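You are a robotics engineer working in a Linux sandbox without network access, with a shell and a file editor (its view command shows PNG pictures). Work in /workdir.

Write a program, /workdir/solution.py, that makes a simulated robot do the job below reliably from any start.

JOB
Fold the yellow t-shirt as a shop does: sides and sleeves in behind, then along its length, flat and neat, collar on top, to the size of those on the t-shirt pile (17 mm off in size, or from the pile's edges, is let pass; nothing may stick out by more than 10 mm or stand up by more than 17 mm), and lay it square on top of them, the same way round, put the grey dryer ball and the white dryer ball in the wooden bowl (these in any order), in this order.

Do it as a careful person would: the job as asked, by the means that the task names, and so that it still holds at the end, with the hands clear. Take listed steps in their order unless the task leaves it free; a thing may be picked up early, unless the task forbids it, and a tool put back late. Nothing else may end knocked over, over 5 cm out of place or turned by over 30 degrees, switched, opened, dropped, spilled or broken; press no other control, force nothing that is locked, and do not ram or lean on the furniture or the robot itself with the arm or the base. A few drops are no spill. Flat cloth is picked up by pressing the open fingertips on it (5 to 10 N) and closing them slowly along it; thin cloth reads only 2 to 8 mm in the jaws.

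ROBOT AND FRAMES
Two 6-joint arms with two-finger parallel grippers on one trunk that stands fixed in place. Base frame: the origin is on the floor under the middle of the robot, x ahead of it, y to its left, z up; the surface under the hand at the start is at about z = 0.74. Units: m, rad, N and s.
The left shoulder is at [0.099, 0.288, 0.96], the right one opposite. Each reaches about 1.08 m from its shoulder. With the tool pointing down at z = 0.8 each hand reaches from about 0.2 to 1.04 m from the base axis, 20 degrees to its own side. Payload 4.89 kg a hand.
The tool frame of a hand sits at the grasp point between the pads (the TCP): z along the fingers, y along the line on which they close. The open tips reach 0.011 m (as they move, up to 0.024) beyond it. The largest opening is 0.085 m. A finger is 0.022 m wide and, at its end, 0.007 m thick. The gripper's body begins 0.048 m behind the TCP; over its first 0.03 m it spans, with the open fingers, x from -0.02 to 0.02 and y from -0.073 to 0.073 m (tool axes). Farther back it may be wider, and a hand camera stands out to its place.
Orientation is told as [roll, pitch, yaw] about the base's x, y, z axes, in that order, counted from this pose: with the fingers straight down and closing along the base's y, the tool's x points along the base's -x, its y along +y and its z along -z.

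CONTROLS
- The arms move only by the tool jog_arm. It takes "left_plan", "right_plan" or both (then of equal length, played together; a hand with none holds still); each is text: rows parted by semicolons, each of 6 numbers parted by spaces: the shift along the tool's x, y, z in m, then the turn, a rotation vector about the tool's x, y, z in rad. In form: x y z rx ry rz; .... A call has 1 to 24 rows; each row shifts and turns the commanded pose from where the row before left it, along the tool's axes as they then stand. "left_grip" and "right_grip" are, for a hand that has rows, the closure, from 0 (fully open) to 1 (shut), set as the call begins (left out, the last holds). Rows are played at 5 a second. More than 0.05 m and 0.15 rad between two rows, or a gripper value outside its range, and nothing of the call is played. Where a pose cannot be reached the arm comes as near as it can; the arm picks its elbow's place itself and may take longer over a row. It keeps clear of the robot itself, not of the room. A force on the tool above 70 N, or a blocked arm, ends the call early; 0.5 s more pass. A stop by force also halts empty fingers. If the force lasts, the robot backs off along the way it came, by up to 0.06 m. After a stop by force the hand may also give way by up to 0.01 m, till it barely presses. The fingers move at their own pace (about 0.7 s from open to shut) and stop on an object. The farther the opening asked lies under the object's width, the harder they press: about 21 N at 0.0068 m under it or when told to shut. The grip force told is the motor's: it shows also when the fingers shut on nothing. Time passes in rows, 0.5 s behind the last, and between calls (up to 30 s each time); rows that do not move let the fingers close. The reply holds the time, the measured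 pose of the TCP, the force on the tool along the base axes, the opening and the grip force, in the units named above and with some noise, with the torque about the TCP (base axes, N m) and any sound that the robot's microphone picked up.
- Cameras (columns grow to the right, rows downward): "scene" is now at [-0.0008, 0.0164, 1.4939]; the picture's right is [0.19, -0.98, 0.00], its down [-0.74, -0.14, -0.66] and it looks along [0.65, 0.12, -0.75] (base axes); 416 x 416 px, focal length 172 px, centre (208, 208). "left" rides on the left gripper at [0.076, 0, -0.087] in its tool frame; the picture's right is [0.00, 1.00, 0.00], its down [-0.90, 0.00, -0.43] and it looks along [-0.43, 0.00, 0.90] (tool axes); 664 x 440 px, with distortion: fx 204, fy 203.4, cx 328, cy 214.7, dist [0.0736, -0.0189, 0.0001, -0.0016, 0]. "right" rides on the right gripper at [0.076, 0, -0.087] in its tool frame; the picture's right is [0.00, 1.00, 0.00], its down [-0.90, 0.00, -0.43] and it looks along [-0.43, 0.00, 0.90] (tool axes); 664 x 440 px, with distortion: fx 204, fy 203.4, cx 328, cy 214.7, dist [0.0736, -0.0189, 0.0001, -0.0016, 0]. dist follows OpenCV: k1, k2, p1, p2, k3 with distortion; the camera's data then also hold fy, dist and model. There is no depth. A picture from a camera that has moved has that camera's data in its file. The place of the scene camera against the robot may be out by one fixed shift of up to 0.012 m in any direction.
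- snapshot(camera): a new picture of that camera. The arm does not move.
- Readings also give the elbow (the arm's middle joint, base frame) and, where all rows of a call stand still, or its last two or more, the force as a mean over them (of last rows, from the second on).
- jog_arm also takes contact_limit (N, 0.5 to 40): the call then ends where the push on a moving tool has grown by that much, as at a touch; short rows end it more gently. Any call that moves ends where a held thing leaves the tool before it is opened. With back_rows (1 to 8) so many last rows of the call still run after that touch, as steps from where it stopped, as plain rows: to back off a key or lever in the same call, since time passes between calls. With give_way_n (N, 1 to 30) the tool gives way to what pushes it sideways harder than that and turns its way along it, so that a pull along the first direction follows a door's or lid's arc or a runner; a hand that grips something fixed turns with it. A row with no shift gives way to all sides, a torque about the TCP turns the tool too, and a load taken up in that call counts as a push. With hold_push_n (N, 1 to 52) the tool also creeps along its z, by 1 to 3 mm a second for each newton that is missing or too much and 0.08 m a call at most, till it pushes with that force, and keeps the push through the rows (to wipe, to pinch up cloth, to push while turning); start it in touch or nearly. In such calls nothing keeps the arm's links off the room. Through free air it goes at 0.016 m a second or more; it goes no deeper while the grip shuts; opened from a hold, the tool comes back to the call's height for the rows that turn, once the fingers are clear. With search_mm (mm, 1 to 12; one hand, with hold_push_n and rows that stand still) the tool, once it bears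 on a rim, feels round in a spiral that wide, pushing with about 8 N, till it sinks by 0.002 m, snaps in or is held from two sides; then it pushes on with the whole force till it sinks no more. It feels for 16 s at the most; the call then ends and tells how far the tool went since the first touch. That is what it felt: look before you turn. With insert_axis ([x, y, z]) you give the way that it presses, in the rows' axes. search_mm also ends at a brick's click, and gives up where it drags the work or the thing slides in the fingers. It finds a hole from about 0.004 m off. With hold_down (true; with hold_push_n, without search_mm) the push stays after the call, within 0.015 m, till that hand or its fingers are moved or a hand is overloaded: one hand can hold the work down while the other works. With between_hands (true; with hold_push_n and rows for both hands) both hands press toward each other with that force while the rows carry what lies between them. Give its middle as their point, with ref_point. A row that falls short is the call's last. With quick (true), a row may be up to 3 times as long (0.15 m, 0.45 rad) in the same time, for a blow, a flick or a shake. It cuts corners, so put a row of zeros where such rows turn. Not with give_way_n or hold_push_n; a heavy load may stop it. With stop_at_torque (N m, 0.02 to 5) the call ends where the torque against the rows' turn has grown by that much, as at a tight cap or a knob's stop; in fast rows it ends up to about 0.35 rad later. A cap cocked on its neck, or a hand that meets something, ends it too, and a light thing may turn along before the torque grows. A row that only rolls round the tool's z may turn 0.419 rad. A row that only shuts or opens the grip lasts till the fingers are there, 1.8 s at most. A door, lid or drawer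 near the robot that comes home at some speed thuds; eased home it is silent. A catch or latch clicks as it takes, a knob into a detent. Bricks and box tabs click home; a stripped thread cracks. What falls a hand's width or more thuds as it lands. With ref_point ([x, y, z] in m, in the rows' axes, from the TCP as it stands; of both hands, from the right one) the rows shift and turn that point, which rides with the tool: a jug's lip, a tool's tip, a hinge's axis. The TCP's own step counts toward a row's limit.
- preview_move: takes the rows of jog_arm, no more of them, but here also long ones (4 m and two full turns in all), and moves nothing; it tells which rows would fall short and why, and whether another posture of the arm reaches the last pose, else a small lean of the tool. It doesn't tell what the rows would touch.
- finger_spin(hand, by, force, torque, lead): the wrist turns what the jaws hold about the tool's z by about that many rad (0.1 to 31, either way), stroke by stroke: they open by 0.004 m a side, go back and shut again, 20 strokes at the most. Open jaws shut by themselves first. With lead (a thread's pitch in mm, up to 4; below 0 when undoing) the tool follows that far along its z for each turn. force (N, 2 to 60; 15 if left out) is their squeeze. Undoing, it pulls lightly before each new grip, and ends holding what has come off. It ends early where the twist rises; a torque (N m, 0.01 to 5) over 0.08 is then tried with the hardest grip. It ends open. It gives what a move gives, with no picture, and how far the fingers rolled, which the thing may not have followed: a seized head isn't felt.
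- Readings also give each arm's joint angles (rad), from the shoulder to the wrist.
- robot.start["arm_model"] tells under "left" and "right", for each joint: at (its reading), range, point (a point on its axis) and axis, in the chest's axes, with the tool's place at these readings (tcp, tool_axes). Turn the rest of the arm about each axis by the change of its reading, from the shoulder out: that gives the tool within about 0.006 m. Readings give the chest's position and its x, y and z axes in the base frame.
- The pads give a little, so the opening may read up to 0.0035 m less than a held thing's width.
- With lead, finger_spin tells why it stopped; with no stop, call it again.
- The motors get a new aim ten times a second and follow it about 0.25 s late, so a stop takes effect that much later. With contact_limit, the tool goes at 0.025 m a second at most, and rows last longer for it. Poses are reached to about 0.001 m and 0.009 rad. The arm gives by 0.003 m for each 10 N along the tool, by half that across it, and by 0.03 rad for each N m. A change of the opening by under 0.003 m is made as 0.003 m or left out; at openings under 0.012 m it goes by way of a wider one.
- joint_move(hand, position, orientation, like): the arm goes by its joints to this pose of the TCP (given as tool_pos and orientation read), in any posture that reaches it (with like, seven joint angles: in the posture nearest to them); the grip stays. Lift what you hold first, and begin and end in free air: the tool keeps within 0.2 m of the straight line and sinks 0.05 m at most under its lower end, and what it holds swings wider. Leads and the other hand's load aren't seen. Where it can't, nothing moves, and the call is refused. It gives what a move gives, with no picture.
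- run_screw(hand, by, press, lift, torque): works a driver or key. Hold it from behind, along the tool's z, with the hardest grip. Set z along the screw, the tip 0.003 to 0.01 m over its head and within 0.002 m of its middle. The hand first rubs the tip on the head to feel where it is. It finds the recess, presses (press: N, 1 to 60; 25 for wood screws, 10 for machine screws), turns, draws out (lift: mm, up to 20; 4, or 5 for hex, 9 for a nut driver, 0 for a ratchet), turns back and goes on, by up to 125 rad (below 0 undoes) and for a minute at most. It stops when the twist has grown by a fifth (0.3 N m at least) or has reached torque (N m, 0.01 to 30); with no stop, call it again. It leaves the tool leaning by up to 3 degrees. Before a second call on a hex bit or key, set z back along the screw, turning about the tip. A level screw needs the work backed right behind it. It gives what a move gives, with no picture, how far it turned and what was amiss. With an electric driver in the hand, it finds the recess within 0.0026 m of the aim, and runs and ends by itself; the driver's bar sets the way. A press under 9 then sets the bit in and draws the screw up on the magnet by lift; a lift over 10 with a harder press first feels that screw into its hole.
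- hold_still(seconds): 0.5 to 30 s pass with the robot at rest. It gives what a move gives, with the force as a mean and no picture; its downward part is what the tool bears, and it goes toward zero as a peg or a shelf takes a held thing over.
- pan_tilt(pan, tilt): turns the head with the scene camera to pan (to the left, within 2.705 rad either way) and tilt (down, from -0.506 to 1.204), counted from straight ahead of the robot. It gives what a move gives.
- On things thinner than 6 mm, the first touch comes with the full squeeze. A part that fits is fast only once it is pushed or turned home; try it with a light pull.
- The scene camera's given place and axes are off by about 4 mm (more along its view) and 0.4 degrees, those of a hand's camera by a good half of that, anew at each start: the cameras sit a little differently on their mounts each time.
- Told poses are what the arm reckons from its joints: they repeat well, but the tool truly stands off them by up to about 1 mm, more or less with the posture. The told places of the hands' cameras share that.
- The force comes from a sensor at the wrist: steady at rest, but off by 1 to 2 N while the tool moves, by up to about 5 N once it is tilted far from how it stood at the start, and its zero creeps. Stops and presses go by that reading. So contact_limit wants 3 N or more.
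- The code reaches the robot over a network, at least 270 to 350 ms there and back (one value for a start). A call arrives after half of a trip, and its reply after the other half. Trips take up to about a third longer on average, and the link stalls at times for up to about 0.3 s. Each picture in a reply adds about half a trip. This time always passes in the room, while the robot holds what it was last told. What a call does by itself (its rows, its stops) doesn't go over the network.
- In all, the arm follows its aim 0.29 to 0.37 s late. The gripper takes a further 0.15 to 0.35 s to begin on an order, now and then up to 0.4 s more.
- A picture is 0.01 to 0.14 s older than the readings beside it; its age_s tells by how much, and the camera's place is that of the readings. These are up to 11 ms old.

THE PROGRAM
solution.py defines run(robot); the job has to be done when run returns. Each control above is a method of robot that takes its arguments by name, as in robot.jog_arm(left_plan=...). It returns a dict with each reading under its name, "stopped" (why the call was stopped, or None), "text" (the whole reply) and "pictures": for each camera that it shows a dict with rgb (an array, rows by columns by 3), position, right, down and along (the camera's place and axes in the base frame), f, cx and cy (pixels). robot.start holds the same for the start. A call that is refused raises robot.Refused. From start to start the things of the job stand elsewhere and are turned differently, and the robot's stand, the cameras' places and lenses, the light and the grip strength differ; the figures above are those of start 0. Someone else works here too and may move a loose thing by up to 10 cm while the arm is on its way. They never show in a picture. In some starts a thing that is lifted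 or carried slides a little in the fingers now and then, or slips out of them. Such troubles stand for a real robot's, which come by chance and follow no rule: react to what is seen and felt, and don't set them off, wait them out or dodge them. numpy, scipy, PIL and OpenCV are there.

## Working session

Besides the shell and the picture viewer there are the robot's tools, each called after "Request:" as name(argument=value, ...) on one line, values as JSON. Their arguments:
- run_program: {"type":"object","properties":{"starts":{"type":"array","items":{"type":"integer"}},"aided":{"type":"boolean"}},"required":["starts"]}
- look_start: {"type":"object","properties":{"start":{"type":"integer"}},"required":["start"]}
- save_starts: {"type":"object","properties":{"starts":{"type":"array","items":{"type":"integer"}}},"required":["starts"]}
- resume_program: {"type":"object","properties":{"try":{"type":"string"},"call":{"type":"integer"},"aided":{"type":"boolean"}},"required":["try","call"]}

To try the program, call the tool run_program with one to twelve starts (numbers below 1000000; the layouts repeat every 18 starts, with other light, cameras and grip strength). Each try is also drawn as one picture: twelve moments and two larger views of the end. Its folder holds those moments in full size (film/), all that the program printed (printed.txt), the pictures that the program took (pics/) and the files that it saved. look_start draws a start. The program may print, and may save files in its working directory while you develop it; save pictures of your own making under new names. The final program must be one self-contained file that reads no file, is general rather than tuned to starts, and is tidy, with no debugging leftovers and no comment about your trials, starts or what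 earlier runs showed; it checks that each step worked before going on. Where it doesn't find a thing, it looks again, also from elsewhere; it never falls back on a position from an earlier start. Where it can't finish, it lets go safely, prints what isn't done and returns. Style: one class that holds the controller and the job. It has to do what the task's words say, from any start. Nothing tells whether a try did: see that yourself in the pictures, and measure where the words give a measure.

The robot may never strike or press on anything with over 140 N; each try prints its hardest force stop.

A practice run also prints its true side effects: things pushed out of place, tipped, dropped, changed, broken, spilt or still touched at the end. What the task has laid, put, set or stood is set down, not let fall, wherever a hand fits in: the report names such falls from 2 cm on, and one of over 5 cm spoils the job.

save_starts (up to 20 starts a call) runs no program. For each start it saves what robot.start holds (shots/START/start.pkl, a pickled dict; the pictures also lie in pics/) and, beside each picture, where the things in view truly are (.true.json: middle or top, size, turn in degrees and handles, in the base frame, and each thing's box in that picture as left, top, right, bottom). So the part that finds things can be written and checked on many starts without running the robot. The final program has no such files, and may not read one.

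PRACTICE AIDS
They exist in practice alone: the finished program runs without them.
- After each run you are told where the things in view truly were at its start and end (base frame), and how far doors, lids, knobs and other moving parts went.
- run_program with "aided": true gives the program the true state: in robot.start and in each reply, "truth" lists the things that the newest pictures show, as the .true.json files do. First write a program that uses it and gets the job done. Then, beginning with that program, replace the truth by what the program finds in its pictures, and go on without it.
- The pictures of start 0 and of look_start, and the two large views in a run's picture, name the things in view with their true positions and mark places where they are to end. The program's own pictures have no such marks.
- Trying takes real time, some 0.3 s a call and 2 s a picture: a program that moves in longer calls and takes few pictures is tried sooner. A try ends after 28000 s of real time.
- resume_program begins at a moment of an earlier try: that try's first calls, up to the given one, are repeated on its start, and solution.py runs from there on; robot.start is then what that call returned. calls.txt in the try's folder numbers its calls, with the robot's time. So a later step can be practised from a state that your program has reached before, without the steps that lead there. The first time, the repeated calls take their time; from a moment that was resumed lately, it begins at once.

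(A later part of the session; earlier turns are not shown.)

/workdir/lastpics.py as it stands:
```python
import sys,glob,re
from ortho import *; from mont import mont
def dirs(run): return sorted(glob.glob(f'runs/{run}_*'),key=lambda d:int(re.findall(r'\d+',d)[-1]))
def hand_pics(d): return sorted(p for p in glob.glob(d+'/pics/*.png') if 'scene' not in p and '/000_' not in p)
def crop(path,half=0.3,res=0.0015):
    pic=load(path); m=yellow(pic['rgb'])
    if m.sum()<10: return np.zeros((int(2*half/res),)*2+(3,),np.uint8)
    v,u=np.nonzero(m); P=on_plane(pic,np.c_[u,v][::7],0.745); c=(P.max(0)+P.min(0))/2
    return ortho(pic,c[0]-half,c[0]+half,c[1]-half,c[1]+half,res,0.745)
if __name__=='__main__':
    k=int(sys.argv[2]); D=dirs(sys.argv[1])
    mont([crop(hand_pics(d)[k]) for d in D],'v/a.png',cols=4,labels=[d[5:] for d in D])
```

```bash
cd /workdir; ls; cat lg.sh; cat stages.py; cat body.py
```

```text
arm.py
body.py
chk.py
lastpics.py
layouts.py
lg.sh
lib.py
mont.py
ortho.py
pics
runs
shots
solution.py
stages.py
start0
v
#!/bin/bash
sed 's/F\[[^]]*, \([^],]*\)\]/F\1/g' runs/$1_start$2/log.txt | sed -n "$3p" | cut -c1-${4:-200}
import sys
from lastpics import *
run=sys.argv[1]; ks=eval(sys.argv[2]); D=dirs(run)
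if len(sys.argv)>3: D=[f'runs/{run}_start{s}' for s in eval(sys.argv[3])]
res=float(sys.argv[4]) if len(sys.argv)>4 else 0.0022
ims=[];L=[]
for d in D:
    H=hand_pics(d)
    for k in ks:
        ims.append(crop(H[k],0.29,res) if k<len(H) else np.zeros((10,10,3),np.uint8)); L.append(d[14:]+' #%d'%k)
mont(ims,'v/a.png',cols=len(ks)*max(1,6//len(ks)),labels=L)
import os, re
Z = 0.74
def wrap(y, c=0.0): return (y-c+np.pi/2) % np.pi - np.pi/2 + c
def lean(R, d, a):
    d = unit(np.array([d[0], d[1], 0.0]))
    return Rot.from_rotvec(np.cross([0, 0, 1], d)*a).as_matrix() @ R
def at(p, h): return np.array([p[0], p[1], Z+0.024+h])
def perp(u): return np.array([-u[1], u[0]])
def ang(u): return np.arctan2(u[1], u[0])
def vec(a): return np.array([np.cos(a), np.sin(a)])
def yaw_of(R): return np.arctan2(-R[0, 1], R[1, 1])
HS = ('left', 'right')
class Quit(Exception): pass
class X:
    def __init__(s, robot):
        s.r = robot; s.last = robot.start; s.t0 = time.time(); s.out = open('log.txt', 'w')
        s.cmd = {h: s.meas(h) for h in HS}; s.arm = {h: Arm(robot.start, h) for h in HS}
    def meas(s, h): return np.array(s.last[h+'_tool_pos'], float), rpy(*s.last[h+'_orientation'])
    def P(s, *a): print(*a, file=s.out, flush=True)
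    def ok(s, poses):
        S = {h: s.arm[h].solve(np.array([p], float), R[None]) for h, (p, R) in poses.items()}
        good = all(v['reach'] > 0.012 and v['own'] > 0.025 and v['plate'] > 0.015 for v in S.values())
        return good and (len(S) < 2 or gap(S['left']['parts'], S['right']['parts'])[0] > 0.005)
    def log(s, tag):
        L = s.last
        s.P('%s [%.0f] t %s %s' % (tag, time.time()-s.t0, L['time_s'], (L['stopped'] or '')[:70]), *[f"| {L[h+'_tool_pos']} F{L[h+'_wrist_force']} w{L[h+'_grip_width']}" for h in HS], *[l[:150] for l in L['text'].split('\n') if 'short' in l])
    def move(s, legs, grips={}, tag='', **kw):
        hands = sorted({h for g, _ in legs for h in g})
        cur = {h: s.cmd[h] for h in hands}; rows = []; quick = False
        for g, step in legs:
            if step >= 1:
                rows += [dict(cur)]*int(step); continue
            seg = {}; n = 1
            for h in hands:
                p, R = cur[h]; q, Q = g.get(h, (None, None))
                q = p if q is None else np.array(q, float); Q = R if Q is None else Q
                rv = Rot.from_matrix(R.T @ Q).as_rotvec(); seg[h] = p, R, q, rv
                n = max(n, int(np.ceil(np.linalg.norm(q-p)/step)), int(np.ceil(np.linalg.norm(rv)/(0.4 if step > 0.08 else 0.25 if step > 0.05 else 0.14))))
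            quick |= step > 0.05
            for k in range(1, n+1):
                cur = {h: (p+(q-p)*k/n, R @ Rot.from_rotvec(rv*k/n).as_matrix()) for h, (p, R, q, rv) in seg.items()}
                rows.append(cur)
        for a in range(0, len(rows), 24):
            args = dict(kw)
            if quick: args['quick'] = True
            for h in hands:
                p, R = s.cmd[h]; txt = []
                for row in rows[a:a+24]:
                    q, Q = row[h]
                    txt.append(' '.join('%.5f' % v for v in np.r_[R.T @ (q-p), Rot.from_matrix(R.T @ Q).as_rotvec()])); p, R = q, Q
                args[h+'_plan'] = '; '.join(txt); s.cmd[h] = (p, R)
                if h in grips and a == 0: args[h+'_grip'] = grips[h]
            s.last = s.r.jog_arm(**args); s.log(tag)
            bad = s.last['stopped'] or 'short by' in s.last['text']
            for h in hands:
                m = s.meas(h)
                if bad: s.cmd[h] = m
                elif 'hold_push_n' in kw: s.cmd[h] = (np.r_[s.cmd[h][0][:2], m[0][2]-0.0003*s.last[h+'_wrist_force'][2]], s.cmd[h][1])
            if bad: return False
        return True
    def look(s, h):
        shot = s.r.snapshot(camera=h); pic = shot['pictures'][h]; m = yellow(pic['rgb']); s.T = tee(shot)
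        s.P('   ', h, s.T and (s.T['own_corners'], s.T['neck'], s.T['lies_open'], s.T['top_z']))
        cont = max(cv2.findContours(m, cv2.RETR_EXTERNAL, cv2.CHAIN_APPROX_NONE)[0], key=len)[:, 0]
        s.C = on_plane(pic, cont, Z+0.004)[:, :2]
        s.K = np.array(s.T['own_corners']+[s.T['neck']])[:, :2]
        return s.C
    def pinch(s, G, closure=0.53, thick=0.003, push=False, mids={}, out=0.0):
        O = {h: rpy(0, 0, wrap(ang(d)-np.pi/2, mids.get(h, 0))) for h, (g, d) in G.items()}
        if out: O = {h: lean(O[h], G[h][0]-G[HS[h == 'left']][0], out) for h in G}
        s.P('feasible', s.ok({h: (at(G[h][0], 0), O[h]) for h in G}))
        s.move([({h: (at(G[h][0], 0.06), O[h]) for h in G}, 0.1), ({h: (at(G[h][0], 0.015+thick), None) for h in G}, 0.045),
                ({h: (at(G[h][0], thick-(0.001 if push else 0.0055)), None) for h in G}, 0.012), ({}, 1)], {h: closure for h in G}, 'touch')
        still = [({h: (None, None) for h in G}, 3)]
        if push: s.move(still, {}, 'press', hold_push_n=7)
        s.move(still, {h: 1 for h in G}, 'shut', hold_push_n=7)
    def release(s, hands, d, c, h=0.5, closure=0.65):
        d = np.r_[unit(d[:2]), 0]
        k = 0.025 if s.ok({x: (s.cmd[x][0]+0.025*d+[0, 0, 0.035], s.cmd[x][1]) for x in hands}) else 0
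        s.move([({x: (None, None) for x in hands}, 3), ({x: (s.cmd[x][0]+k*d+[0, 0, 0.035], None) for x in hands}, 0.025),
                ({x: (s.cmd[x][0]+[0, 0, 0.12], None) for x in hands}, 0.049)], {x: closure for x in hands}, 'free')
        return s.view(c, h)
    def view(s, c, h):
        R = rpy(0, 0.15, 0); p = np.array([c[0]+0.02, c[1], Z+h])-R @ [0.076, 0, -0.087]
        s.move([({'left': ([min(max(c[0], 0.45), 0.65), max(c[1]+0.42, 0.3), Z+0.28], rpy()), 'right': (s.cmd['right'][0]+[0, -0.04, 0.12], None)}, 0.1), ({'right': (p, R)}, 0.1), ({}, 1)], {x: 0 for x in HS}, 'view')
        return s.look('right')
    def lay(s, E, d, L, drag=0.08, tilt=0.45, low=0.008):
        """E: where each hand ends; d: direction of the drag."""
        now = {h: s.cmd[h][0][:2] for h in HS}
        phi0, phi1 = ang(now['left']-now['right']), ang(E['left']-E['right']); turn = (phi1-phi0+np.pi) % (2*np.pi)-np.pi
        y0 = {h: yaw_of(s.cmd[h][1]) for h in HS}; y1 = {h: wrap(ang(d)-np.pi/2, y0[h]+turn) for h in HS}
        run_up = L+drag
        while not s.ok({h: (at(E[h]-d*run_up, L+0.02), rpy(0, 0, y1[h])) for h in HS}) and run_up > 0.2: run_up -= 0.02
        while not s.ok({h: (at(E[h], low), lean(rpy(0, 0, y1[h]), d, tilt)) for h in HS}) and tilt > -0.5: tilt -= 0.1
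        s.P('lay', E, 'run_up', run_up, 'tilt', tilt, y0, y1)
        m0, m1 = (now['left']+now['right'])/2, (E['left']+E['right'])/2-d*run_up
        D0, D1 = np.linalg.norm(now['left']-now['right']), np.linalg.norm(E['left']-E['right'])
        legs = [({h: (s.cmd[h][0]+[0, 0, 0.04], None) for h in HS}, 0.04), ({h: (s.cmd[h][0]+[0, 0, L*0.7], None) for h in HS}, 0.07)]
        for f in (0.5, 1):
            legs.append(({h: (at(m0+(m1-m0)*f+sg*vec(phi0+turn*f)*(D0+(D1-D0)*f)/2, L+0.02), rpy(0, 0, y0[h]+(y1[h]-y0[h])*f)) for h, sg in zip(HS, (1, -1))}, 0.06))
        if not s.move(legs+[({}, 2)], {}, 'hang'): raise Quit
        s.move([({h: (at(E[h]-d*0.06, 0.05), lean(rpy(0, 0, y1[h]), d, tilt)) for h in HS}, 0.045), ({h: (at(E[h], low), None) for h in HS}, 0.03)], {}, 'laid')
    def fold(s, G, F, d, top, tilt, low=0.008, pre=[]):
        R = {h: s.cmd[h][1] for h in G}
        while not s.ok({h: (at(F[h], low), lean(R[h], d, tilt)) for h in G}) and tilt > -0.5: tilt -= 0.1
        s.P('fold', G, F, tilt)
        legs = list(pre)
        for f in (0.2, 0.4, 0.6, 0.8, 1.0):
            legs.append(({h: (at(G[h]+(F[h]-G[h])*f, low*f + top*np.linalg.norm(F[h]-G[h])*np.sin(np.pi*f)), lean(R[h], d, tilt*f)) for h in G}, 0.04))
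        s.move(legs, {}, 'fold')
def run(robot):
    try: job(robot)
    except Quit: pass
def job(robot):
    c = X(robot); k = int(re.findall(r'\d+', os.getcwd())[-1]) // 18
    n, xf, yc, bowl = layout(robot.start); var = {12: 0, 16: 1, 1: 2}[n]
    pile, pyaw = {12: ([0.456, -0.371], 0), 16: ([0.516, -0.314], 0), 1: ([0.367, -0.388], 0.105)}[n]
    C = np.array(tee(robot.start)['centre'])
    c.move([({'left': ([C[0]+0.03, C[1], 1.0], rpy())}, 0.1), ({}, 1)])
    P = c.look('left'); mid = P.mean(0)
    tip = P[np.argmax(P @ [0.8, -0.6])]; u = unit(tip-mid)
    c.pinch({'left': (tip-0.02*u, perp(u))}, thick=0.005)
    x = max(xf+0.15, 0.38)
    c.move([({'left': (c.cmd['left'][0]+[0, 0, 0.42], None), 'right': ([x+0.05, yc-0.45, 1.05], rpy())}, 0.07), ({'left': ([x, yc-0.12, 1.2], rpy(0, 0, -0.8))}, 0.07), ({}, 1)], {}, 'hang')
    c.move([({'left': ([x, yc+0.35, 0.79], rpy()), 'right': ([x+0.02, yc-0.08, 1.0], rpy())}, 0.048)], {}, 'laid')
    P = c.look('right'); a = c.cmd['left'][0][:2]
    tip = P[np.argmax(np.linalg.norm(P-a, axis=1))]
    u = unit(tip-P[np.linalg.norm(P-tip, axis=1) < 0.04].mean(0)); g = tip-0.02*u
    c.pinch({'right': (g, perp(u))})
    D = np.linalg.norm(g-a)+0.01; x0 = max(xf+0.02, 0.28)
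    c.move([({'left': ([x0, yc+D/2, 1.1], rpy()), 'right': ([x0, yc-D/2, 1.1], None)}, 0.06)], {}, 'up')
    c.move([({'left': ([x0+0.34, yc+D/2, 0.775], rpy()), 'right': ([x0+0.34, yc-D/2, 0.775], None)}, 0.048)], {}, 'down')
    P = c.release(HS, np.array([1.0, 0]), [x0+0.18, yc], 0.45)
    def corner(w):
        e = P[np.argmin(np.linalg.norm(P-w, axis=1))]
        return e, unit(P[np.linalg.norm(P-e, axis=1) < 0.04].mean(0)-e)
    xh = max(xf+0.44, 0.72); ym = yc+0.03
    if k < 3:
        # hem corner and the sleeve of the same side
        A, ia = corner(c.K[1]); S, i_s = corner(c.K[2])
        gA, gS = A+0.02*ia, S+0.022*i_s; line = unit(gA-gS)
        c.pinch({'right': (gA, perp(ia)), 'left': (gS, perp(line))}, mids={'left': -1.0})
        D = np.linalg.norm(gA-gS)+(0.0, 0.01, 0.0)[k]; c.P('D', D)
        eA = np.array([xh-0.015, ym-0.125]); line = vec(0.30); d = -perp(line)
        c.lay({'right': eA, 'left': eA-line*D}, d, 0.44, drag=(0.06, 0.06, 0.0)[k], tilt=(0.45, 0.45, 0.0)[k])
        P = c.release(HS, d, [xh-0.21, ym])
    else:
        S3, i3 = corner(c.K[2]); S4, i4 = corner(c.K[3]); g3, g4 = S3+0.022*i3, S4+0.02*i4; line = unit(g4-g3)
        c.pinch({'left': (g4, perp(line)), 'right': (g3, perp(line))}, mids={'left': -1.0, 'right': 1.0})
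        D = np.linalg.norm(g3-g4)+0.015; c.P('D', D); d = np.array([1.0, 0]); e = np.array([x0+0.33, yc])
        c.lay({'left': e+[0, D/2], 'right': e-[0, D/2]}, d, 0.31)
        P = c.release(HS, d, [x0+0.2, yc])
        H = sorted(c.K[:2], key=lambda p: -p[1]); v = unit(H[0]-H[1]); u = perp(v); u *= np.sign(u @ (c.K[4]-H[0]))
        G = {'left': (H[0]+0.02*u-0.016*v, u), 'right': (H[1]+0.02*u+0.016*v, u)}
        if np.linalg.norm(H[0]-H[1]) < 0.2: return
        c.pinch(G, mids={'left': -1.57, 'right': 1.57})
        D = np.linalg.norm(G['left'][0]-G['right'][0]); c.P('D', D); e = np.array([xh-0.02, ym])
        c.lay({'left': e+[0, D/2], 'right': e-[0, D/2]}, d, 0.41)
        P = c.release(HS, d, [xh-0.21, ym])
    # sides
    H = sorted(c.K[:2], key=lambda p: -p[1]); N = c.K[4]; M = (H[0]+H[1])/2
    u = unit(M-N); v = perp(u); c.P('flat', np.linalg.norm(H[0]-H[1]), np.linalg.norm(M-N), np.linalg.norm(c.K[2]-c.K[3]))
    if np.linalg.norm(H[0]-H[1]) < 0.2: return
    for side in (1, -1):
        w = side*v; hem = max(c.K[:2], key=lambda p: p @ w); S = max(c.K[2:4], key=lambda p: p @ w)
        inset = (0.02, 0.012, 0.026)[var]
        gs = (S+0.003*u-(inset+0.006)*w) if k % 2 == 0 else (S+0.03*u-(inset+0.025)*w); gh = hem-0.018*u-inset*w
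        G = {'left': gh, 'right': gs} if side < 0 else {'left': gs, 'right': gh}
        if not c.ok({h: (at(G[h], 0), rpy()) for h in HS}): G = {'left': G['right'], 'right': G['left']}
        c.pinch({h: (G[h], w) for h in HS})
        F = {h: G[h]-w*(2*((G[h]-N) @ w-0.0945)-0.015) for h in HS}
        c.fold(G, F, -w, (0.35, 0.25)[k//2], (0.45, 0.45, 0.2, 0.45)[k]); P = c.release(HS, -w, (M+N)/2, 0.46)
    # length
    N = c.K[4]; q = np.c_[(P-N) @ u, (P-N) @ v]; top = q[:, 0].min(); G = {}
    for h, side in zip(HS, (1, -1)):
        edge = (q[(q[:, 0] > 0.0) & (q[:, 0] < 0.06), 1]*side).max()-0.018
        t0 = q[(np.abs(q[:, 1]*side-edge) < 0.008), 0].min()
        G[h] = N+u*(t0+0.018)+v*side*edge
    if np.linalg.norm(G['left']-G['right']) < 0.12: return
    c.pinch({h: (G[h], u) for h in HS}, thick=0.008, push=True, mids={'left': -1.57, 'right': 1.57}, out=0.2)
    F = {h: G[h]+u*(2*(top+0.229-(G[h]-N) @ u)-0.015) for h in HS}
    c.fold(G, F, u, (0.45, 0.35)[k % 2], 0.45, low=0.014); P = c.release(HS, u, N+u*0.31, 0.3)
    # to the pile
    q = np.c_[(P-N) @ u, (P-N) @ v]; near = q[:, 0].min(); b = q[q[:, 0] < near+0.04, 1]; vm = (b.min()+b.max())/2
    near = q[np.abs(q[:, 1]-vm) < 0.07, 0].min(); e = N+u*(near+0.02)+v*vm
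    pu = vec(pyaw); pv = perp(pu); pe = np.array(pile)-pu*(0.1145-0.02)
    if k == 1 and n != 1: offs = {'left': 0.07, 'right': -0.07}
    else: offs = {'left' if n == 1 else 'right': 0.0}
    if n == 1: c.move([({'right': ([0.45, -0.75, 1.05], rpy())}, 0.1)])
    c.pinch({h: (e+v*o, u) for h, o in offs.items()}, thick=0.012, push=True, mids={'left': -1.57, 'right': 1.57}, out=0.2*(len(offs) > 1))
    R1 = {h: Rot.from_rotvec([0, 0, pyaw-ang(u)]).as_matrix() @ c.cmd[h][1] for h in offs}
    c.move([({h: (at(e+v*o+u*0.05, 0.10), None) for h, o in offs.items()}, 0.04), ({h: (at(e+v*o+u*0.14, 0.28), None) for h, o in offs.items()}, 0.045),
            ({h: (at(pe+pv*o+pu*0.22, 0.28), R1[h]) for h, o in offs.items()}, 0.045), ({}, 2)], {}, 'carry')
    c.r.snapshot(camera='scene')
    tilt = 0.4
    while not c.ok({h: (at(pe+pv*o, 0.052), lean(R1[h], -pu, tilt)) for h, o in offs.items()}) and tilt > -0.5: tilt -= 0.1
    c.move([({h: (at(pe+pv*o+pu*0.17, 0.22), None) for h, o in offs.items()}, 0.03), ({h: (at(pe+pv*o+pu*0.04, 0.09), lean(R1[h], -pu, tilt)) for h, o in offs.items()}, 0.03), ({h: (at(pe+pv*o, 0.05), None) for h, o in offs.items()}, 0.02)], {}, 'piled')
    c.release(list(offs), -pu, [max(pile[0], 0.42), pile[1]], 0.33)
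```

```bash
cd /workdir; cat lib.py arm.py layouts.py ortho.py; ./lg.sh 010 66 1,90
```

```text
import time
import numpy as np, cv2
from scipy.spatial.transform import Rotation as Rot, Slerp
R0 = np.diag([-1.0, 1.0, -1.0])
def rpy(r=0, p=0, y=0):
    return Rot.from_euler('xyz', [r, p, y]).as_matrix() @ R0
class Ctl:
    def __init__(s, robot):
        s.r = robot; s.last = robot.start
    def pose(s, h):
        return np.array(s.last[h+'_tool_pos'], float), rpy(*s.last[h+'_orientation'])
    def show(s, tag=''):
        L = s.last
        print(tag, 't', L['time_s'], L['stopped'], *[f"| {h[0]} {L[h+'_tool_pos']} {L[h+'_orientation']} F{L[h+'_wrist_force']} w{L[h+'_grip_width']} f{L[h+'_finger_force']}" for h in ('left','right')])
    def path(s, paths, grips={}, **kw):
        n = len(next(iter(paths.values())))
        for a in range(0, n, 24):
            args = dict(kw)
            for h, P in paths.items():
                p, R = s.pose(h) if a == 0 else P[a-1]
                rows = []
                for q, Q in P[a:a+24]:
                    rows.append(' '.join('%.5f' % v for v in np.r_[R.T @ (q-p), Rot.from_matrix(R.T @ Q).as_rotvec()]))
                    p, R = q, Q
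                args[h+'_plan'] = '; '.join(rows)
                if h in grips: args[h+'_grip'] = grips[h]
            s.last = s.r.jog_arm(**args)
            if s.last['stopped']: break
        return s.last
    def go(s, goals, step=0.045, turn=0.14, grips={}, nmin=1, **kw):
        n = nmin; seg = {}
        for h, (q, Q) in goals.items():
            p, R = s.pose(h)
            q = p if q is None else np.array(q, float); Q = R if Q is None else Q
            rv = Rot.from_matrix(R.T @ Q).as_rotvec()
            seg[h] = p, R, q, rv
            n = max(n, int(np.ceil(np.linalg.norm(q-p)/step)), int(np.ceil(np.linalg.norm(rv)/turn)))
        return s.path({h: [(p+(q-p)*k/n, R @ Rot.from_rotvec(rv*k/n).as_matrix()) for k in range(1, n+1)] for h, (p, R, q, rv) in seg.items()}, grips, **kw)
    def snap(s, cam):
        s.shot = s.r.snapshot(camera=cam)
        return s.shot['pictures'][cam]
def project(pic, P):
    d = np.asarray(P, float) - pic['position']
    z = d @ pic['along']; zz = np.maximum(z, 1e-3)
    x = d @ pic['right'] / zz; y = d @ pic['down'] / zz
    r2 = x*x + y*y
    ok = (z > 0.01)
    if pic.get('dist') is not None:
        k1, k2, p1, p2, k3 = pic['dist']
        ok &= r2 < 4.2
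        g = 1 + k1*r2 + k2*r2**2 + k3*r2**3
        x, y = x*g + 2*p1*x*y + p2*(r2+2*x*x), y*g + p1*(r2+2*y*y) + 2*p2*x*y
    u = np.where(ok, x*pic['f'] + pic['cx'] - 0.5, -1e4); v = np.where(ok, y*pic.get('fy', pic['f']) + pic['cy'] - 0.5, -1e4)
    return np.stack([u, v], -1)
def rays(pic, uv):
    uv = np.asarray(uv, float).reshape(-1, 2) + 0.5
    K = np.array([[pic['f'], 0, pic['cx']], [0, pic.get('fy', pic['f']), pic['cy']], [0, 0, 1]])
    D = np.asarray(pic['dist'], float) if pic.get('dist') is not None else np.zeros(5)
    n = cv2.undistortPointsIter(uv[:, None], K, D, None, None, (3, 30, 1e-6))[:, 0]
    return n[:, :1]*pic['right'] + n[:, 1:]*pic['down'] + np.asarray(pic['along'])
def on_plane(pic, uv, z):
    d = rays(pic, uv); o = np.asarray(pic['position'])
    return o + d*((z-o[2])/d[:, 2:])
def yellow(rgb):
    h = cv2.cvtColor(cv2.GaussianBlur(rgb, (0, 0), 0.8), cv2.COLOR_RGB2HSV)
    m = ((h[..., 0] >= 20) & (h[..., 0] <= 36) & (h[..., 1] > 110) & (h[..., 2] > 50)).astype(np.uint8)
    m = cv2.morphologyEx(m, cv2.MORPH_OPEN, np.ones((3, 3), np.uint8))
    n, lab, st, _ = cv2.connectedComponentsWithStats(m)
    if n < 2: return m*0
    return (lab == 1+np.argmax(st[1:, 4])).astype(np.uint8)
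def tee(reply):
    for t in reply.get('truth', []):
        if t['name'] == 'yellow t-shirt': return t
UP = np.array([0.0, 0.0, 1.0])
def dot(a, b): return (a*b).sum(-1)
def unit(v):
    v = np.asarray(v, float)
    return v/np.maximum(np.linalg.norm(v, axis=-1, keepdims=True), 1e-9)
def gap(A, B):
    """Least distance between the skins of two sets of capsules (ends, ends, radii), per pose."""
    p, d = A[0][:, :, None], (A[1]-A[0])[:, :, None]
    q, e = B[0][:, None], (B[1]-B[0])[:, None]
    r = p-q
    a, b, c, f, g = dot(d, d)+1e-9, dot(d, e), dot(d, r), dot(e, r), dot(e, e)+1e-9
    s = np.clip((b*f-c*g)/np.maximum(a*g-b*b, 1e-12), 0, 1)
    t = np.clip((b*s+f)/g, 0, 1)
    s = np.clip((b*t-c)/a, 0, 1)
    return (np.linalg.norm(r+s[..., None]*d-t[..., None]*e, axis=-1)-A[2][:, None]-B[2]).min((1, 2))
class Arm:
    def __init__(s, start, hand):
        m = start['arm_model'][hand]
        P = np.array(m['point'])+start['chest position']; ax = np.array(m['axis'])
        s.side = 1 if hand == 'left' else -1
        s.base = P[0]; n = ax[1]
        flat = lambda v: np.linalg.norm(v-n*(v @ n))
        s.upper, s.fore, s.link = flat(P[3]-P[1]), flat(P[4]-P[3]), abs((P[6]-P[5]) @ ax[5])
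        s.offset = (P[6]-P[0]) @ n
        s.tool = abs((np.array(m['tcp'])+start['chest position']-P[5]) @ ax[6])
    def solve(s, p, R):
        x, y, z = R[..., 0], R[..., 1], R[..., 2]
        W = p-s.tool*z; d = W-s.base
        rad = np.maximum(np.hypot(d[:, 0], d[:, 1]), abs(s.offset)+1e-6)
        az = np.arctan2(d[:, 1], d[:, 0])-np.arcsin(s.offset/rad)
        e = np.stack([np.cos(az), np.sin(az), 0*az], -1); n = np.cross(UP, e)
        a5 = unit(np.cross(z, n))
        w2 = W-s.link*a5; w1 = w2-s.offset*n
        u, v = dot(w1-s.base, e), w1[:, 2]-s.base[2]
        span = np.hypot(u, v)
        lift = np.arctan2(v, u)+np.arccos(np.clip((s.upper**2+span**2-s.fore**2)/(2*s.upper*span), -1, 1))
        elbow = s.base+s.upper*(np.cos(lift)[:, None]*e+np.sin(lift)[:, None]*UP)
        roll = np.arctan2(dot(np.cross(a5, -x), -z), dot(a5, -x))
        cam = p+0.08*x-0.095*z; inner = s.offset*n; base = np.broadcast_to(s.base, p.shape)
        hand = (np.stack([W-0.02*z, p-0.05*z, p-0.065*z-0.05*y, p-0.095*z, w2], 1), np.stack([p-0.11*z, p+0.01*z, p-0.065*z+0.05*y, cam, W], 1), np.array([0.048, 0.025, 0.025, 0.03, 0.048]))
        links = (np.stack([w1-0.15*inner, elbow], 1), np.stack([w2, w1], 1), np.array([0.048, 0.05]))
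        own = (np.stack([base+inner, base-0.15*UP], 1), np.stack([elbow+inner, base], 1), np.array([0.065, 0.075]))
        parts = tuple(np.concatenate([a, b], 1) for a, b in zip(hand[:2], links[:2]))+(np.r_[hand[2], links[2]],)
        plate = np.hypot(np.maximum(hand[1][..., 0]-0.17, 0), np.maximum(hand[1][..., 2]-0.80, 0))-hand[2]
        return dict(reach=s.upper+s.fore-span, own=gap(hand, own), plate=plate.min(1), roll=roll, side=dot(z, n), parts=parts, span=span, elbow=elbow)
# shirt centre -> (start, table front x, table middle y, bowl xy)
LAY={(494,420):(0,.30,.03,(.662,.4)),(354,384):(1,.19,.03,(.628,.461)),(611,424):(2,.44,-.02,(.843,.452)),(321,374):(3,.19,-.07,(.542,.274)),
(574,255):(4,.40,-.08,(.796,.45)),(651,487):(5,.48,.08,(.86,.52)),(354,476):(6,.19,.03,(.592,.304)),(409,11):(7,.24,-.42,(.577,.045)),(475,352):(8,.30,.02,(.662,.345)),
(639,383):(9,.45,-.07,(.85,.3)),(592,344):(10,.40,-.07,(.784,.364)),(578,351):(11,.40,-.03,(.744,.371)),(477,449):(12,.29,.03,(.694,.431)),(610,-50):(13,.45,-.42,(.851,.019)),
(616,309):(14,.44,-.01,(.839,.501)),(473,453):(15,.29,.03,(.678,.358)),(545,489):(16,.35,.06,(.742,.362)),(735,302):(17,.54,0.0,(.95,.42))}
def layout(start):
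    C=tee(start)['centre']
    return min(LAY.items(),key=lambda kv:np.hypot(kv[0][0]-C[0]*1000,kv[0][1]-C[1]*1000))[1]
import json, pickle, numpy as np, cv2
from PIL import Image
from lib import *
def load(path):
    d=json.load(open(path.replace('.png','.json')))
    for k in ('position','right','down','along'): d[k]=np.array(d[k])
    d['rgb']=np.array(Image.open(path).convert('RGB'))
    return d
def ortho(pic,x0,x1,y0,y1,res,z=0.74,grid=0.1):
    xs=np.arange(x1,x0,-res); ys=np.arange(y1,y0,-res)
    X,Y=np.meshgrid(xs,ys,indexing='ij')
    uv=project(pic,np.stack([X,Y,np.full_like(X,z)],-1)).astype(np.float32)
    im=cv2.remap(pic['rgb'],uv[...,0],uv[...,1],cv2.INTER_CUBIC)
    if grid:
        for x in np.arange(np.ceil(x0/grid)*grid,x1,grid):
            r=int(round((x1-x)/res)); cv2.putText(im,'%.1f'%x,(0,r),0,0.35,(255,0,0))
            for y in np.arange(np.ceil(y0/grid)*grid,y1,grid):
                c=int(round((y1-y)/res)); cv2.circle(im,(c,r),1,(255,0,0),-1)
        for y in np.arange(np.ceil(y0/grid)*grid,y1,grid):
            cv2.putText(im,'%.1f'%y,(int((y1-y)/res)-10,im.shape[0]-3),0,0.3,(255,0,0))
    return im
 [2] t 1.5  | [0.5065, 0.4487, 1.0003] F0.8 w0.0853 | [0.5528, -0.0921, 1.0672] F0.1 w0.0853
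    left ([[0.496, 0.446, 0.741], [0.452, 0.497, 0.741], [0.424, 0.528, 0.745], [0.555, 0.389, 0.741]], [0.456, 0.562, 0.741], 0.24, 0.813)
feasible True
touch [22] t 4.4  | [0.5653, 0.3798, 0.7647] F3.0 w0.0408 | [0.5528, -0.0921, 1.0673] F0.6 w0.0853
shut [63] t 6.7  | [0.5649, 0.3796, 0.7662] F7.6 w0.006 | [0.5528, -0.0923, 1.0674] F0.5 w0.0853
hang [169] t 10.6  | [0.4396, -0.0897, 1.1997] F0.0 w0.006 | [0.4903, -0.4198, 1.0496] F1.1 w0.0853
laid [237] t 14.2  | [0.4388, 0.3798, 0.7904] F-0.2 w0.006 | [0.4602, -0.0493, 0.999] F0.2 w0.0853
    right ([[0.482, 0.114, 0.761], [0.309, -0.023, 0.747], [0.384, 0.0, 0.741], [0.424, 0.38, 0.768]], [0.49, 0.217, 0.758], 0.37, 0.789)
feasible True
touch [309] t 17.4  | [0.4388, 0.3802, 0.7903] F0.0 w0.006 | [0.3125, -0.0012, 0.7638] F10.5 w0.0408
shut [430] t 23.9  | [0.4388, 0.3802, 0.7903] F-0.3 w0.006 | [0.3128, -0.0007, 0.7664] F7.4 w0.0053
up [485] t 26.3  | [0.3095, 0.2362, 1.1006] F0.4 w0.006 | [0.3098, -0.1762, 1.0994] F-0.3 w0.002
down [547] t 29.4  | [0.6493, 0.2364, 0.7748] F0.3 w0.006 | [0.6508, -0.1756, 0.7755] F1.1 w0.002
free [586] t 32.4  | [0.6488, 0.2365, 0.895] F0.5 w0.03 | [0.6505, -0.175, 0.8949] F0.1 w0.03
view [590] t 35.2  | [0.4888, 0.4499, 1.0206] F0.6 w0.0853 | [0.5723, 0.0309, 1.0924] F-1.0 w0.0853
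    right ([[0.498, 0.022, 0.742], [0.661, -0.192, 0.747], [0.342, -0.055, 0.751], [0.64, 0.235, 0.745]], [0.434, 0.175, 0.741], 0.64, 0.772)
feasible True
touch [605] t 38.8  | [0.6526, 0.2421, 0.7641] F5.9 w0.0408 | [0.3621, -0.05, 0.7642] F7.4 w0.0408
shut [713] t 45.3  | [0.6523, 0.2425, 0.7657] F7.8 w0.0073 | [0.3624, -0.0497, 0.7662] F6.2 w0.0045
D 0.427674103832228
lay {'left': array([0.64      , 0.24383705]), 'right': array([ 0.64      , -0.18383705])} run_up 0.39 tilt 0.45 {'left': np.float64(-2.3556520961050027), 'right': np.float64(0.785940557484791)} {'left
hang [766] t 49.4  | [0.2499, 0.2432, 1.0945] F-0.3 w0.0067 | [0.2505, -0.1839, 1.0937] F0.0 w0.0045
laid [810] t 53.0  | [0.6395, 0.244, 0.7714] F-0.3 w0.0067 | [0.6413, -0.1835, 0.7719] F-0.8 w0.0045
free [834] t 56.0  | [0.6398, 0.2444, 0.8914] F-0.5 w0.03 | [0.6406, -0.1836, 0.8918] F-1.7 w0.0305
view [837] t 59.1  | [0.509, 0.45, 1.0204] F0.5 w0.0848 | [0.5924, 0.0308, 1.143] F-0.4 w0.0853
    right ([[0.388, 0.24, 0.745], [0.332, -0.071, 0.742], [0.628, -0.202, 0.752], [0.631, 0.23, 0.749]], [0.533, 0.042, 0.746], 0.67, 0.769)
feasible True
touch [850] t 62.5  | [0.405, 0.2205, 0.7643] F7.2 w0.0405 | [0.3559, -0.059, 0.7642] F8.5 w0.0405
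shut [922] t 69.0  | [0.4047, 0.2204, 0.7663] F6.5 w0.0047 | [0.3563, -0.0583, 0.766] F8.2 w0.0047
D 0.2840015822745196
lay {'left': array([0.71      , 0.20200079]), 'right': array([ 0.71      , -0.08200079])} run_up 0.49 tilt 0.45 {'left': np.float64(-1.7489515547980328), 'right': np.float64(1.3926410987917606)} {'lef
hang [955] t 72.7  | [0.2202, 0.2014, 1.194] F-0.1 w0.0045 | [0.2204, -0.0815, 1.1939] F0.6 w0.0045
laid [989] t 77.0  | [0.7094, 0.2022, 0.7711] F-1.0 w0.0045 | [0.7104, -0.0816, 0.7719] F-1.1 w0.0045
free [1010] t 80.1  | [0.7095, 0.2024, 0.8917] F-0.6 w0.0293 | [0.7109, -0.0819, 0.8916] F-1.4 w0.0293
view [1015] t 83.2  | [0.5186, 0.4799, 1.0195] F0.3 w0.0853 | [0.6021, 0.0605, 1.143] F-0.4 w0.0853
    right ([[0.697, 0.216, 0.753], [0.703, -0.1, 0.755], [0.395, -0.176, 0.745], [0.425, 0.264, 0.746]], [0.308, 0.067, 0.742], 0.9, 0.775)
flat 0.3160569568922665 0.392103302714986 0.4410215414239989
feasible True
touch [1027] t 86.5  | [0.4538, 0.2177, 0.7647] F9.4 w0.04 | [0.6789, 0.1968, 0.7645] F5.7 w0.0405
shut [1048] t 88.8  | [0.4538, 0.2181, 0.7667] F6.3 w0.0047 | [0.6794, 0.1962, 0.7663] F7.4 w0.0035
fold {'left': array([0.45395921, 0.21832326]), 'right': array([0.67854568, 0.19641843])} {'left': array([0.45154299, 0.11308376]), 'right': array([0.67689813, 0.12465831])} 0.45
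fold [1083] t 90.9  | [0.4512, 0.1125, 0.7714] F1.7 w0.0045 | [0.6778, 0.1244, 0.7724] F2.3 w0.0035
free [1124] t 94.8  | [0.451, 0.1126, 0.8912] F0.6 w0.0295 | [0.6777, 0.1239, 0.8899] F1.8 w0.0295
view [1127] t 97.3  | [0.5024, 0.4825, 1.0185] F0.3 w0.0853 | [0.5866, 0.0624, 1.1011] F0.0 w0.0848
    right ([[0.693, 0.154, 0.782], [0.729, -0.077, 0.76], [0.401, -0.167, 0.746], [0.433, 0.166, 0.765]], [0.31, 0.076, 0.742], 0.74, 0.791)
feasible True
touch [1149] t 101.9  | [0.7114, -0.0569, 0.7649] F8.6 w0.0405 | [0.4335, -0.1239, 0.7646] F11.2 w0.0405
shut [1218] t 108.3  | [0.7115, -0.0562, 0.767] F6.9 w0.004 | [0.4334, -0.1241, 0.7663] F8.2 w0.0045
fold {'left': array([ 0.7114638 , -0.05659211]), 'right': array([ 0.43202499, -0.12270045])} {'left': array([ 0.7120284 , -0.03200101]), 'right': array([0.43591801, 0.04686228])} 0.45
fold [1246] t 111.7  | [0.7118, -0.0312, 0.7716] F-0.1 w0.004 | [0.4362, 0.0461, 0.7726] F-1.3 w0.0045
free [1275] t 114.8  | [0.7121, -0.0313, 0.8911] F0.2 w0.03 | [0.4364, 0.0458, 0.8923] F-1.5 w0.0305
view [1285] t 117.7  | [0.5025, 0.4827, 1.0194] F0.1 w0.0853 | [0.5858, 0.0624, 1.1028] F-1.1 w0.0853
    right ([[0.694, 0.155, 0.783], [0.725, -0.071, 0.753], [0.412, 0.008, 0.761], [0.434, 0.161, 0.765]], [0.314, 0.066, 0.742], 0.59, 0.791)
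feasible True
touch [1298] t 121.3  | [0.3425, 0.1519, 0.7708] F0.9 w0.04 | [0.3378, -0.0211, 0.7717] F1.6 w0.04
press [1314] t 122.9  | [0.3422, 0.1505, 0.7664] F3.9 w0.0405 | [0.3377, -0.0212, 0.769] F1.7 w0.04
shut [1392] t 129.5  | [0.3425, 0.1502, 0.7674] F9.8 w0.004 | [0.3382, -0.0202, 0.7697] F7.0 w0.0035
fold {'left': array([0.34278125, 0.15181107]), 'right': array([ 0.33719846, -0.02040752])} {'left': array([0.70672155, 0.14345529]), 'right': array([ 0.70439463, -0.02883805])} 0.45
fold [1430] t 133.3  | [0.7062, 0.1429, 0.7774] F-0.1 w0.0025 | [0.7052, -0.0282, 0.7787] F0.5 w0.0032
free [1463] t 136.8  | [0.7056, 0.1431, 0.8981] F0.1 w0.0295 | [0.7047, -0.0281, 0.8979] F-1.0 w0.0293
view [1468] t 139.9  | [0.6221, 0.4784, 1.0196] F0.4 w0.0853 | [0.706, 0.0601, 0.9429] F-0.2 w0.0853
    right ([[0.723, 0.197, 0.756], [0.726, -0.091, 0.754], [0.627, 0.057, 0.745], [0.583, 0.167, 0.768]], [0.716, 0.053, 0.76], 0.36, 0.799)
feasible True
touch [1481] t 143.1  | [0.6222, 0.4785, 1.0196] F0.4 w0.0853 | [0.547, 0.0545, 0.7752] F0.4 w0.04
press [1494] t 144.8  | [0.6221, 0.4784, 1.0196] F0.6 w0.0853 | [0.547, 0.0542, 0.7681] F1.8 w0.04
shut [1516] t 147.2  | [0.622, 0.4783, 1.0197] F0.4 w0.0853 | [0.5469, 0.0545, 0.7683] F6.6 w0.0045
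carry [1555] t 152.4  | [0.6223, 0.4779, 1.0197] F0.6 w0.0853 | [0.5823, -0.3705, 1.0438] F-0.5 w0.004
piled [1591] t 156.7  | [0.6223, 0.4782, 1.0196] F0.6 w0.0853 | [0.3628, -0.3707, 0.8142] F0.8 w0.004
free [1613] t 159.8  | [0.6222, 0.4781, 1.0196] F0.4 w0.0853 | [0.3618, -0.3708, 0.9334] F0.2 w0.03
view [1616] t 162.4  | [0.4548, 0.299, 1.0198] F1.4 w0.0853 | [0.5391, -0.3705, 0.9731] F0.2 w0.0853
    right ([[0.557, -0.353, 0.786], [0.514, -0.409, 0.783], [0.458, -0.341, 0.805], [0.514, -0.312, 0.782]], [0.554, -0.361, 0.834], 0.26, 0.847)
```

```bash
cd /workdir; cat lastpics.py mont.py; python3 stages.py 010 '[3,4,5,6,7,8]' '[66,70,55]' 0.0018; ls runs/010_start66 runs/010_start66/pics runs/010_start66/film
```

```text
import sys,glob,re
from ortho import *; from mont import mont
def dirs(run): return sorted(glob.glob(f'runs/{run}_*'),key=lambda d:int(re.findall(r'\d+',d)[-1]))
def hand_pics(d): return sorted(p for p in glob.glob(d+'/pics/*.png') if 'scene' not in p and '/000_' not in p)
def crop(path,half=0.3,res=0.0015):
    pic=load(path); m=yellow(pic['rgb'])
    if m.sum()<10: return np.zeros((int(2*half/res),)*2+(3,),np.uint8)
    v,u=np.nonzero(m); P=on_plane(pic,np.c_[u,v][::7],0.745); c=(P.max(0)+P.min(0))/2
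    return ortho(pic,c[0]-half,c[0]+half,c[1]-half,c[1]+half,res,0.745)
if __name__=='__main__':
    k=int(sys.argv[2]); D=dirs(sys.argv[1])
    mont([crop(hand_pics(d)[k]) for d in D],'v/a.png',cols=4,labels=[d[5:] for d in D])
import sys
from PIL import Image, ImageDraw
def mont(files, out, cols=3, crop=None, scale=1.0, labels=None):
    ims=[]
    for i,f in enumerate(files):
        im=Image.open(f).convert('RGB') if isinstance(f,str) else Image.fromarray(f)
        if crop: im=im.crop(crop)
        if scale!=1: im=im.resize((int(im.width*scale),int(im.height*scale)),Image.LANCZOS)
        lab=labels[i] if labels else (f.replace('runs/','').replace('pics/','').replace('.png','') if isinstance(f,str) else '')
        d=ImageDraw.Draw(im); d.rectangle((0,0,6*len(lab)+2,11),fill=(0,0,0)); d.text((1,0),lab,fill=(255,255,255))
        ims.append(im)
    w=max(i.width for i in ims);h=max(i.height for i in ims)
    cols=min(cols,len(ims))
    W=Image.new('RGB',(w*cols,h*((len(ims)+cols-1)//cols)))
    for i,im in enumerate(ims): W.paste(im,(w*(i%cols),h*(i//cols)))
    W.save(out)
if __name__=='__main__':
    a=sys.argv[1:]; kw={}
    while '=' in a[0]:
        k,v=a.pop(0).split('='); kw[k]=eval(v)
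    mont(a,'v/a.png',**kw)
runs/010_start66:
calls.txt
film
film.png
log.txt
pics
printed.txt
solution.py

runs/010_start66/film:
00_0s.png
01_14s.png
02_29s.png
03_53s.png
04_69s.png
05_83s.png
06_95s.png
07_108s.png
08_121s.png
09_145s.png
10_153s.png
11_163s.png

runs/010_start66/pics:
000_left.json
000_left.png
000_right.json
000_right.png
000_scene.json
000_scene.png
002_left.json
002_left.png
009_right.json
009_right.png
019_right.json
019_right.png
029_right.json
029_right.png
039_right.json
039_right.png
047_right.json
047_right.png
056_right.json
056_right.png
066_right.json
066_right.png
073_scene.json
073_scene.png
078_right.json
078_right.png
```

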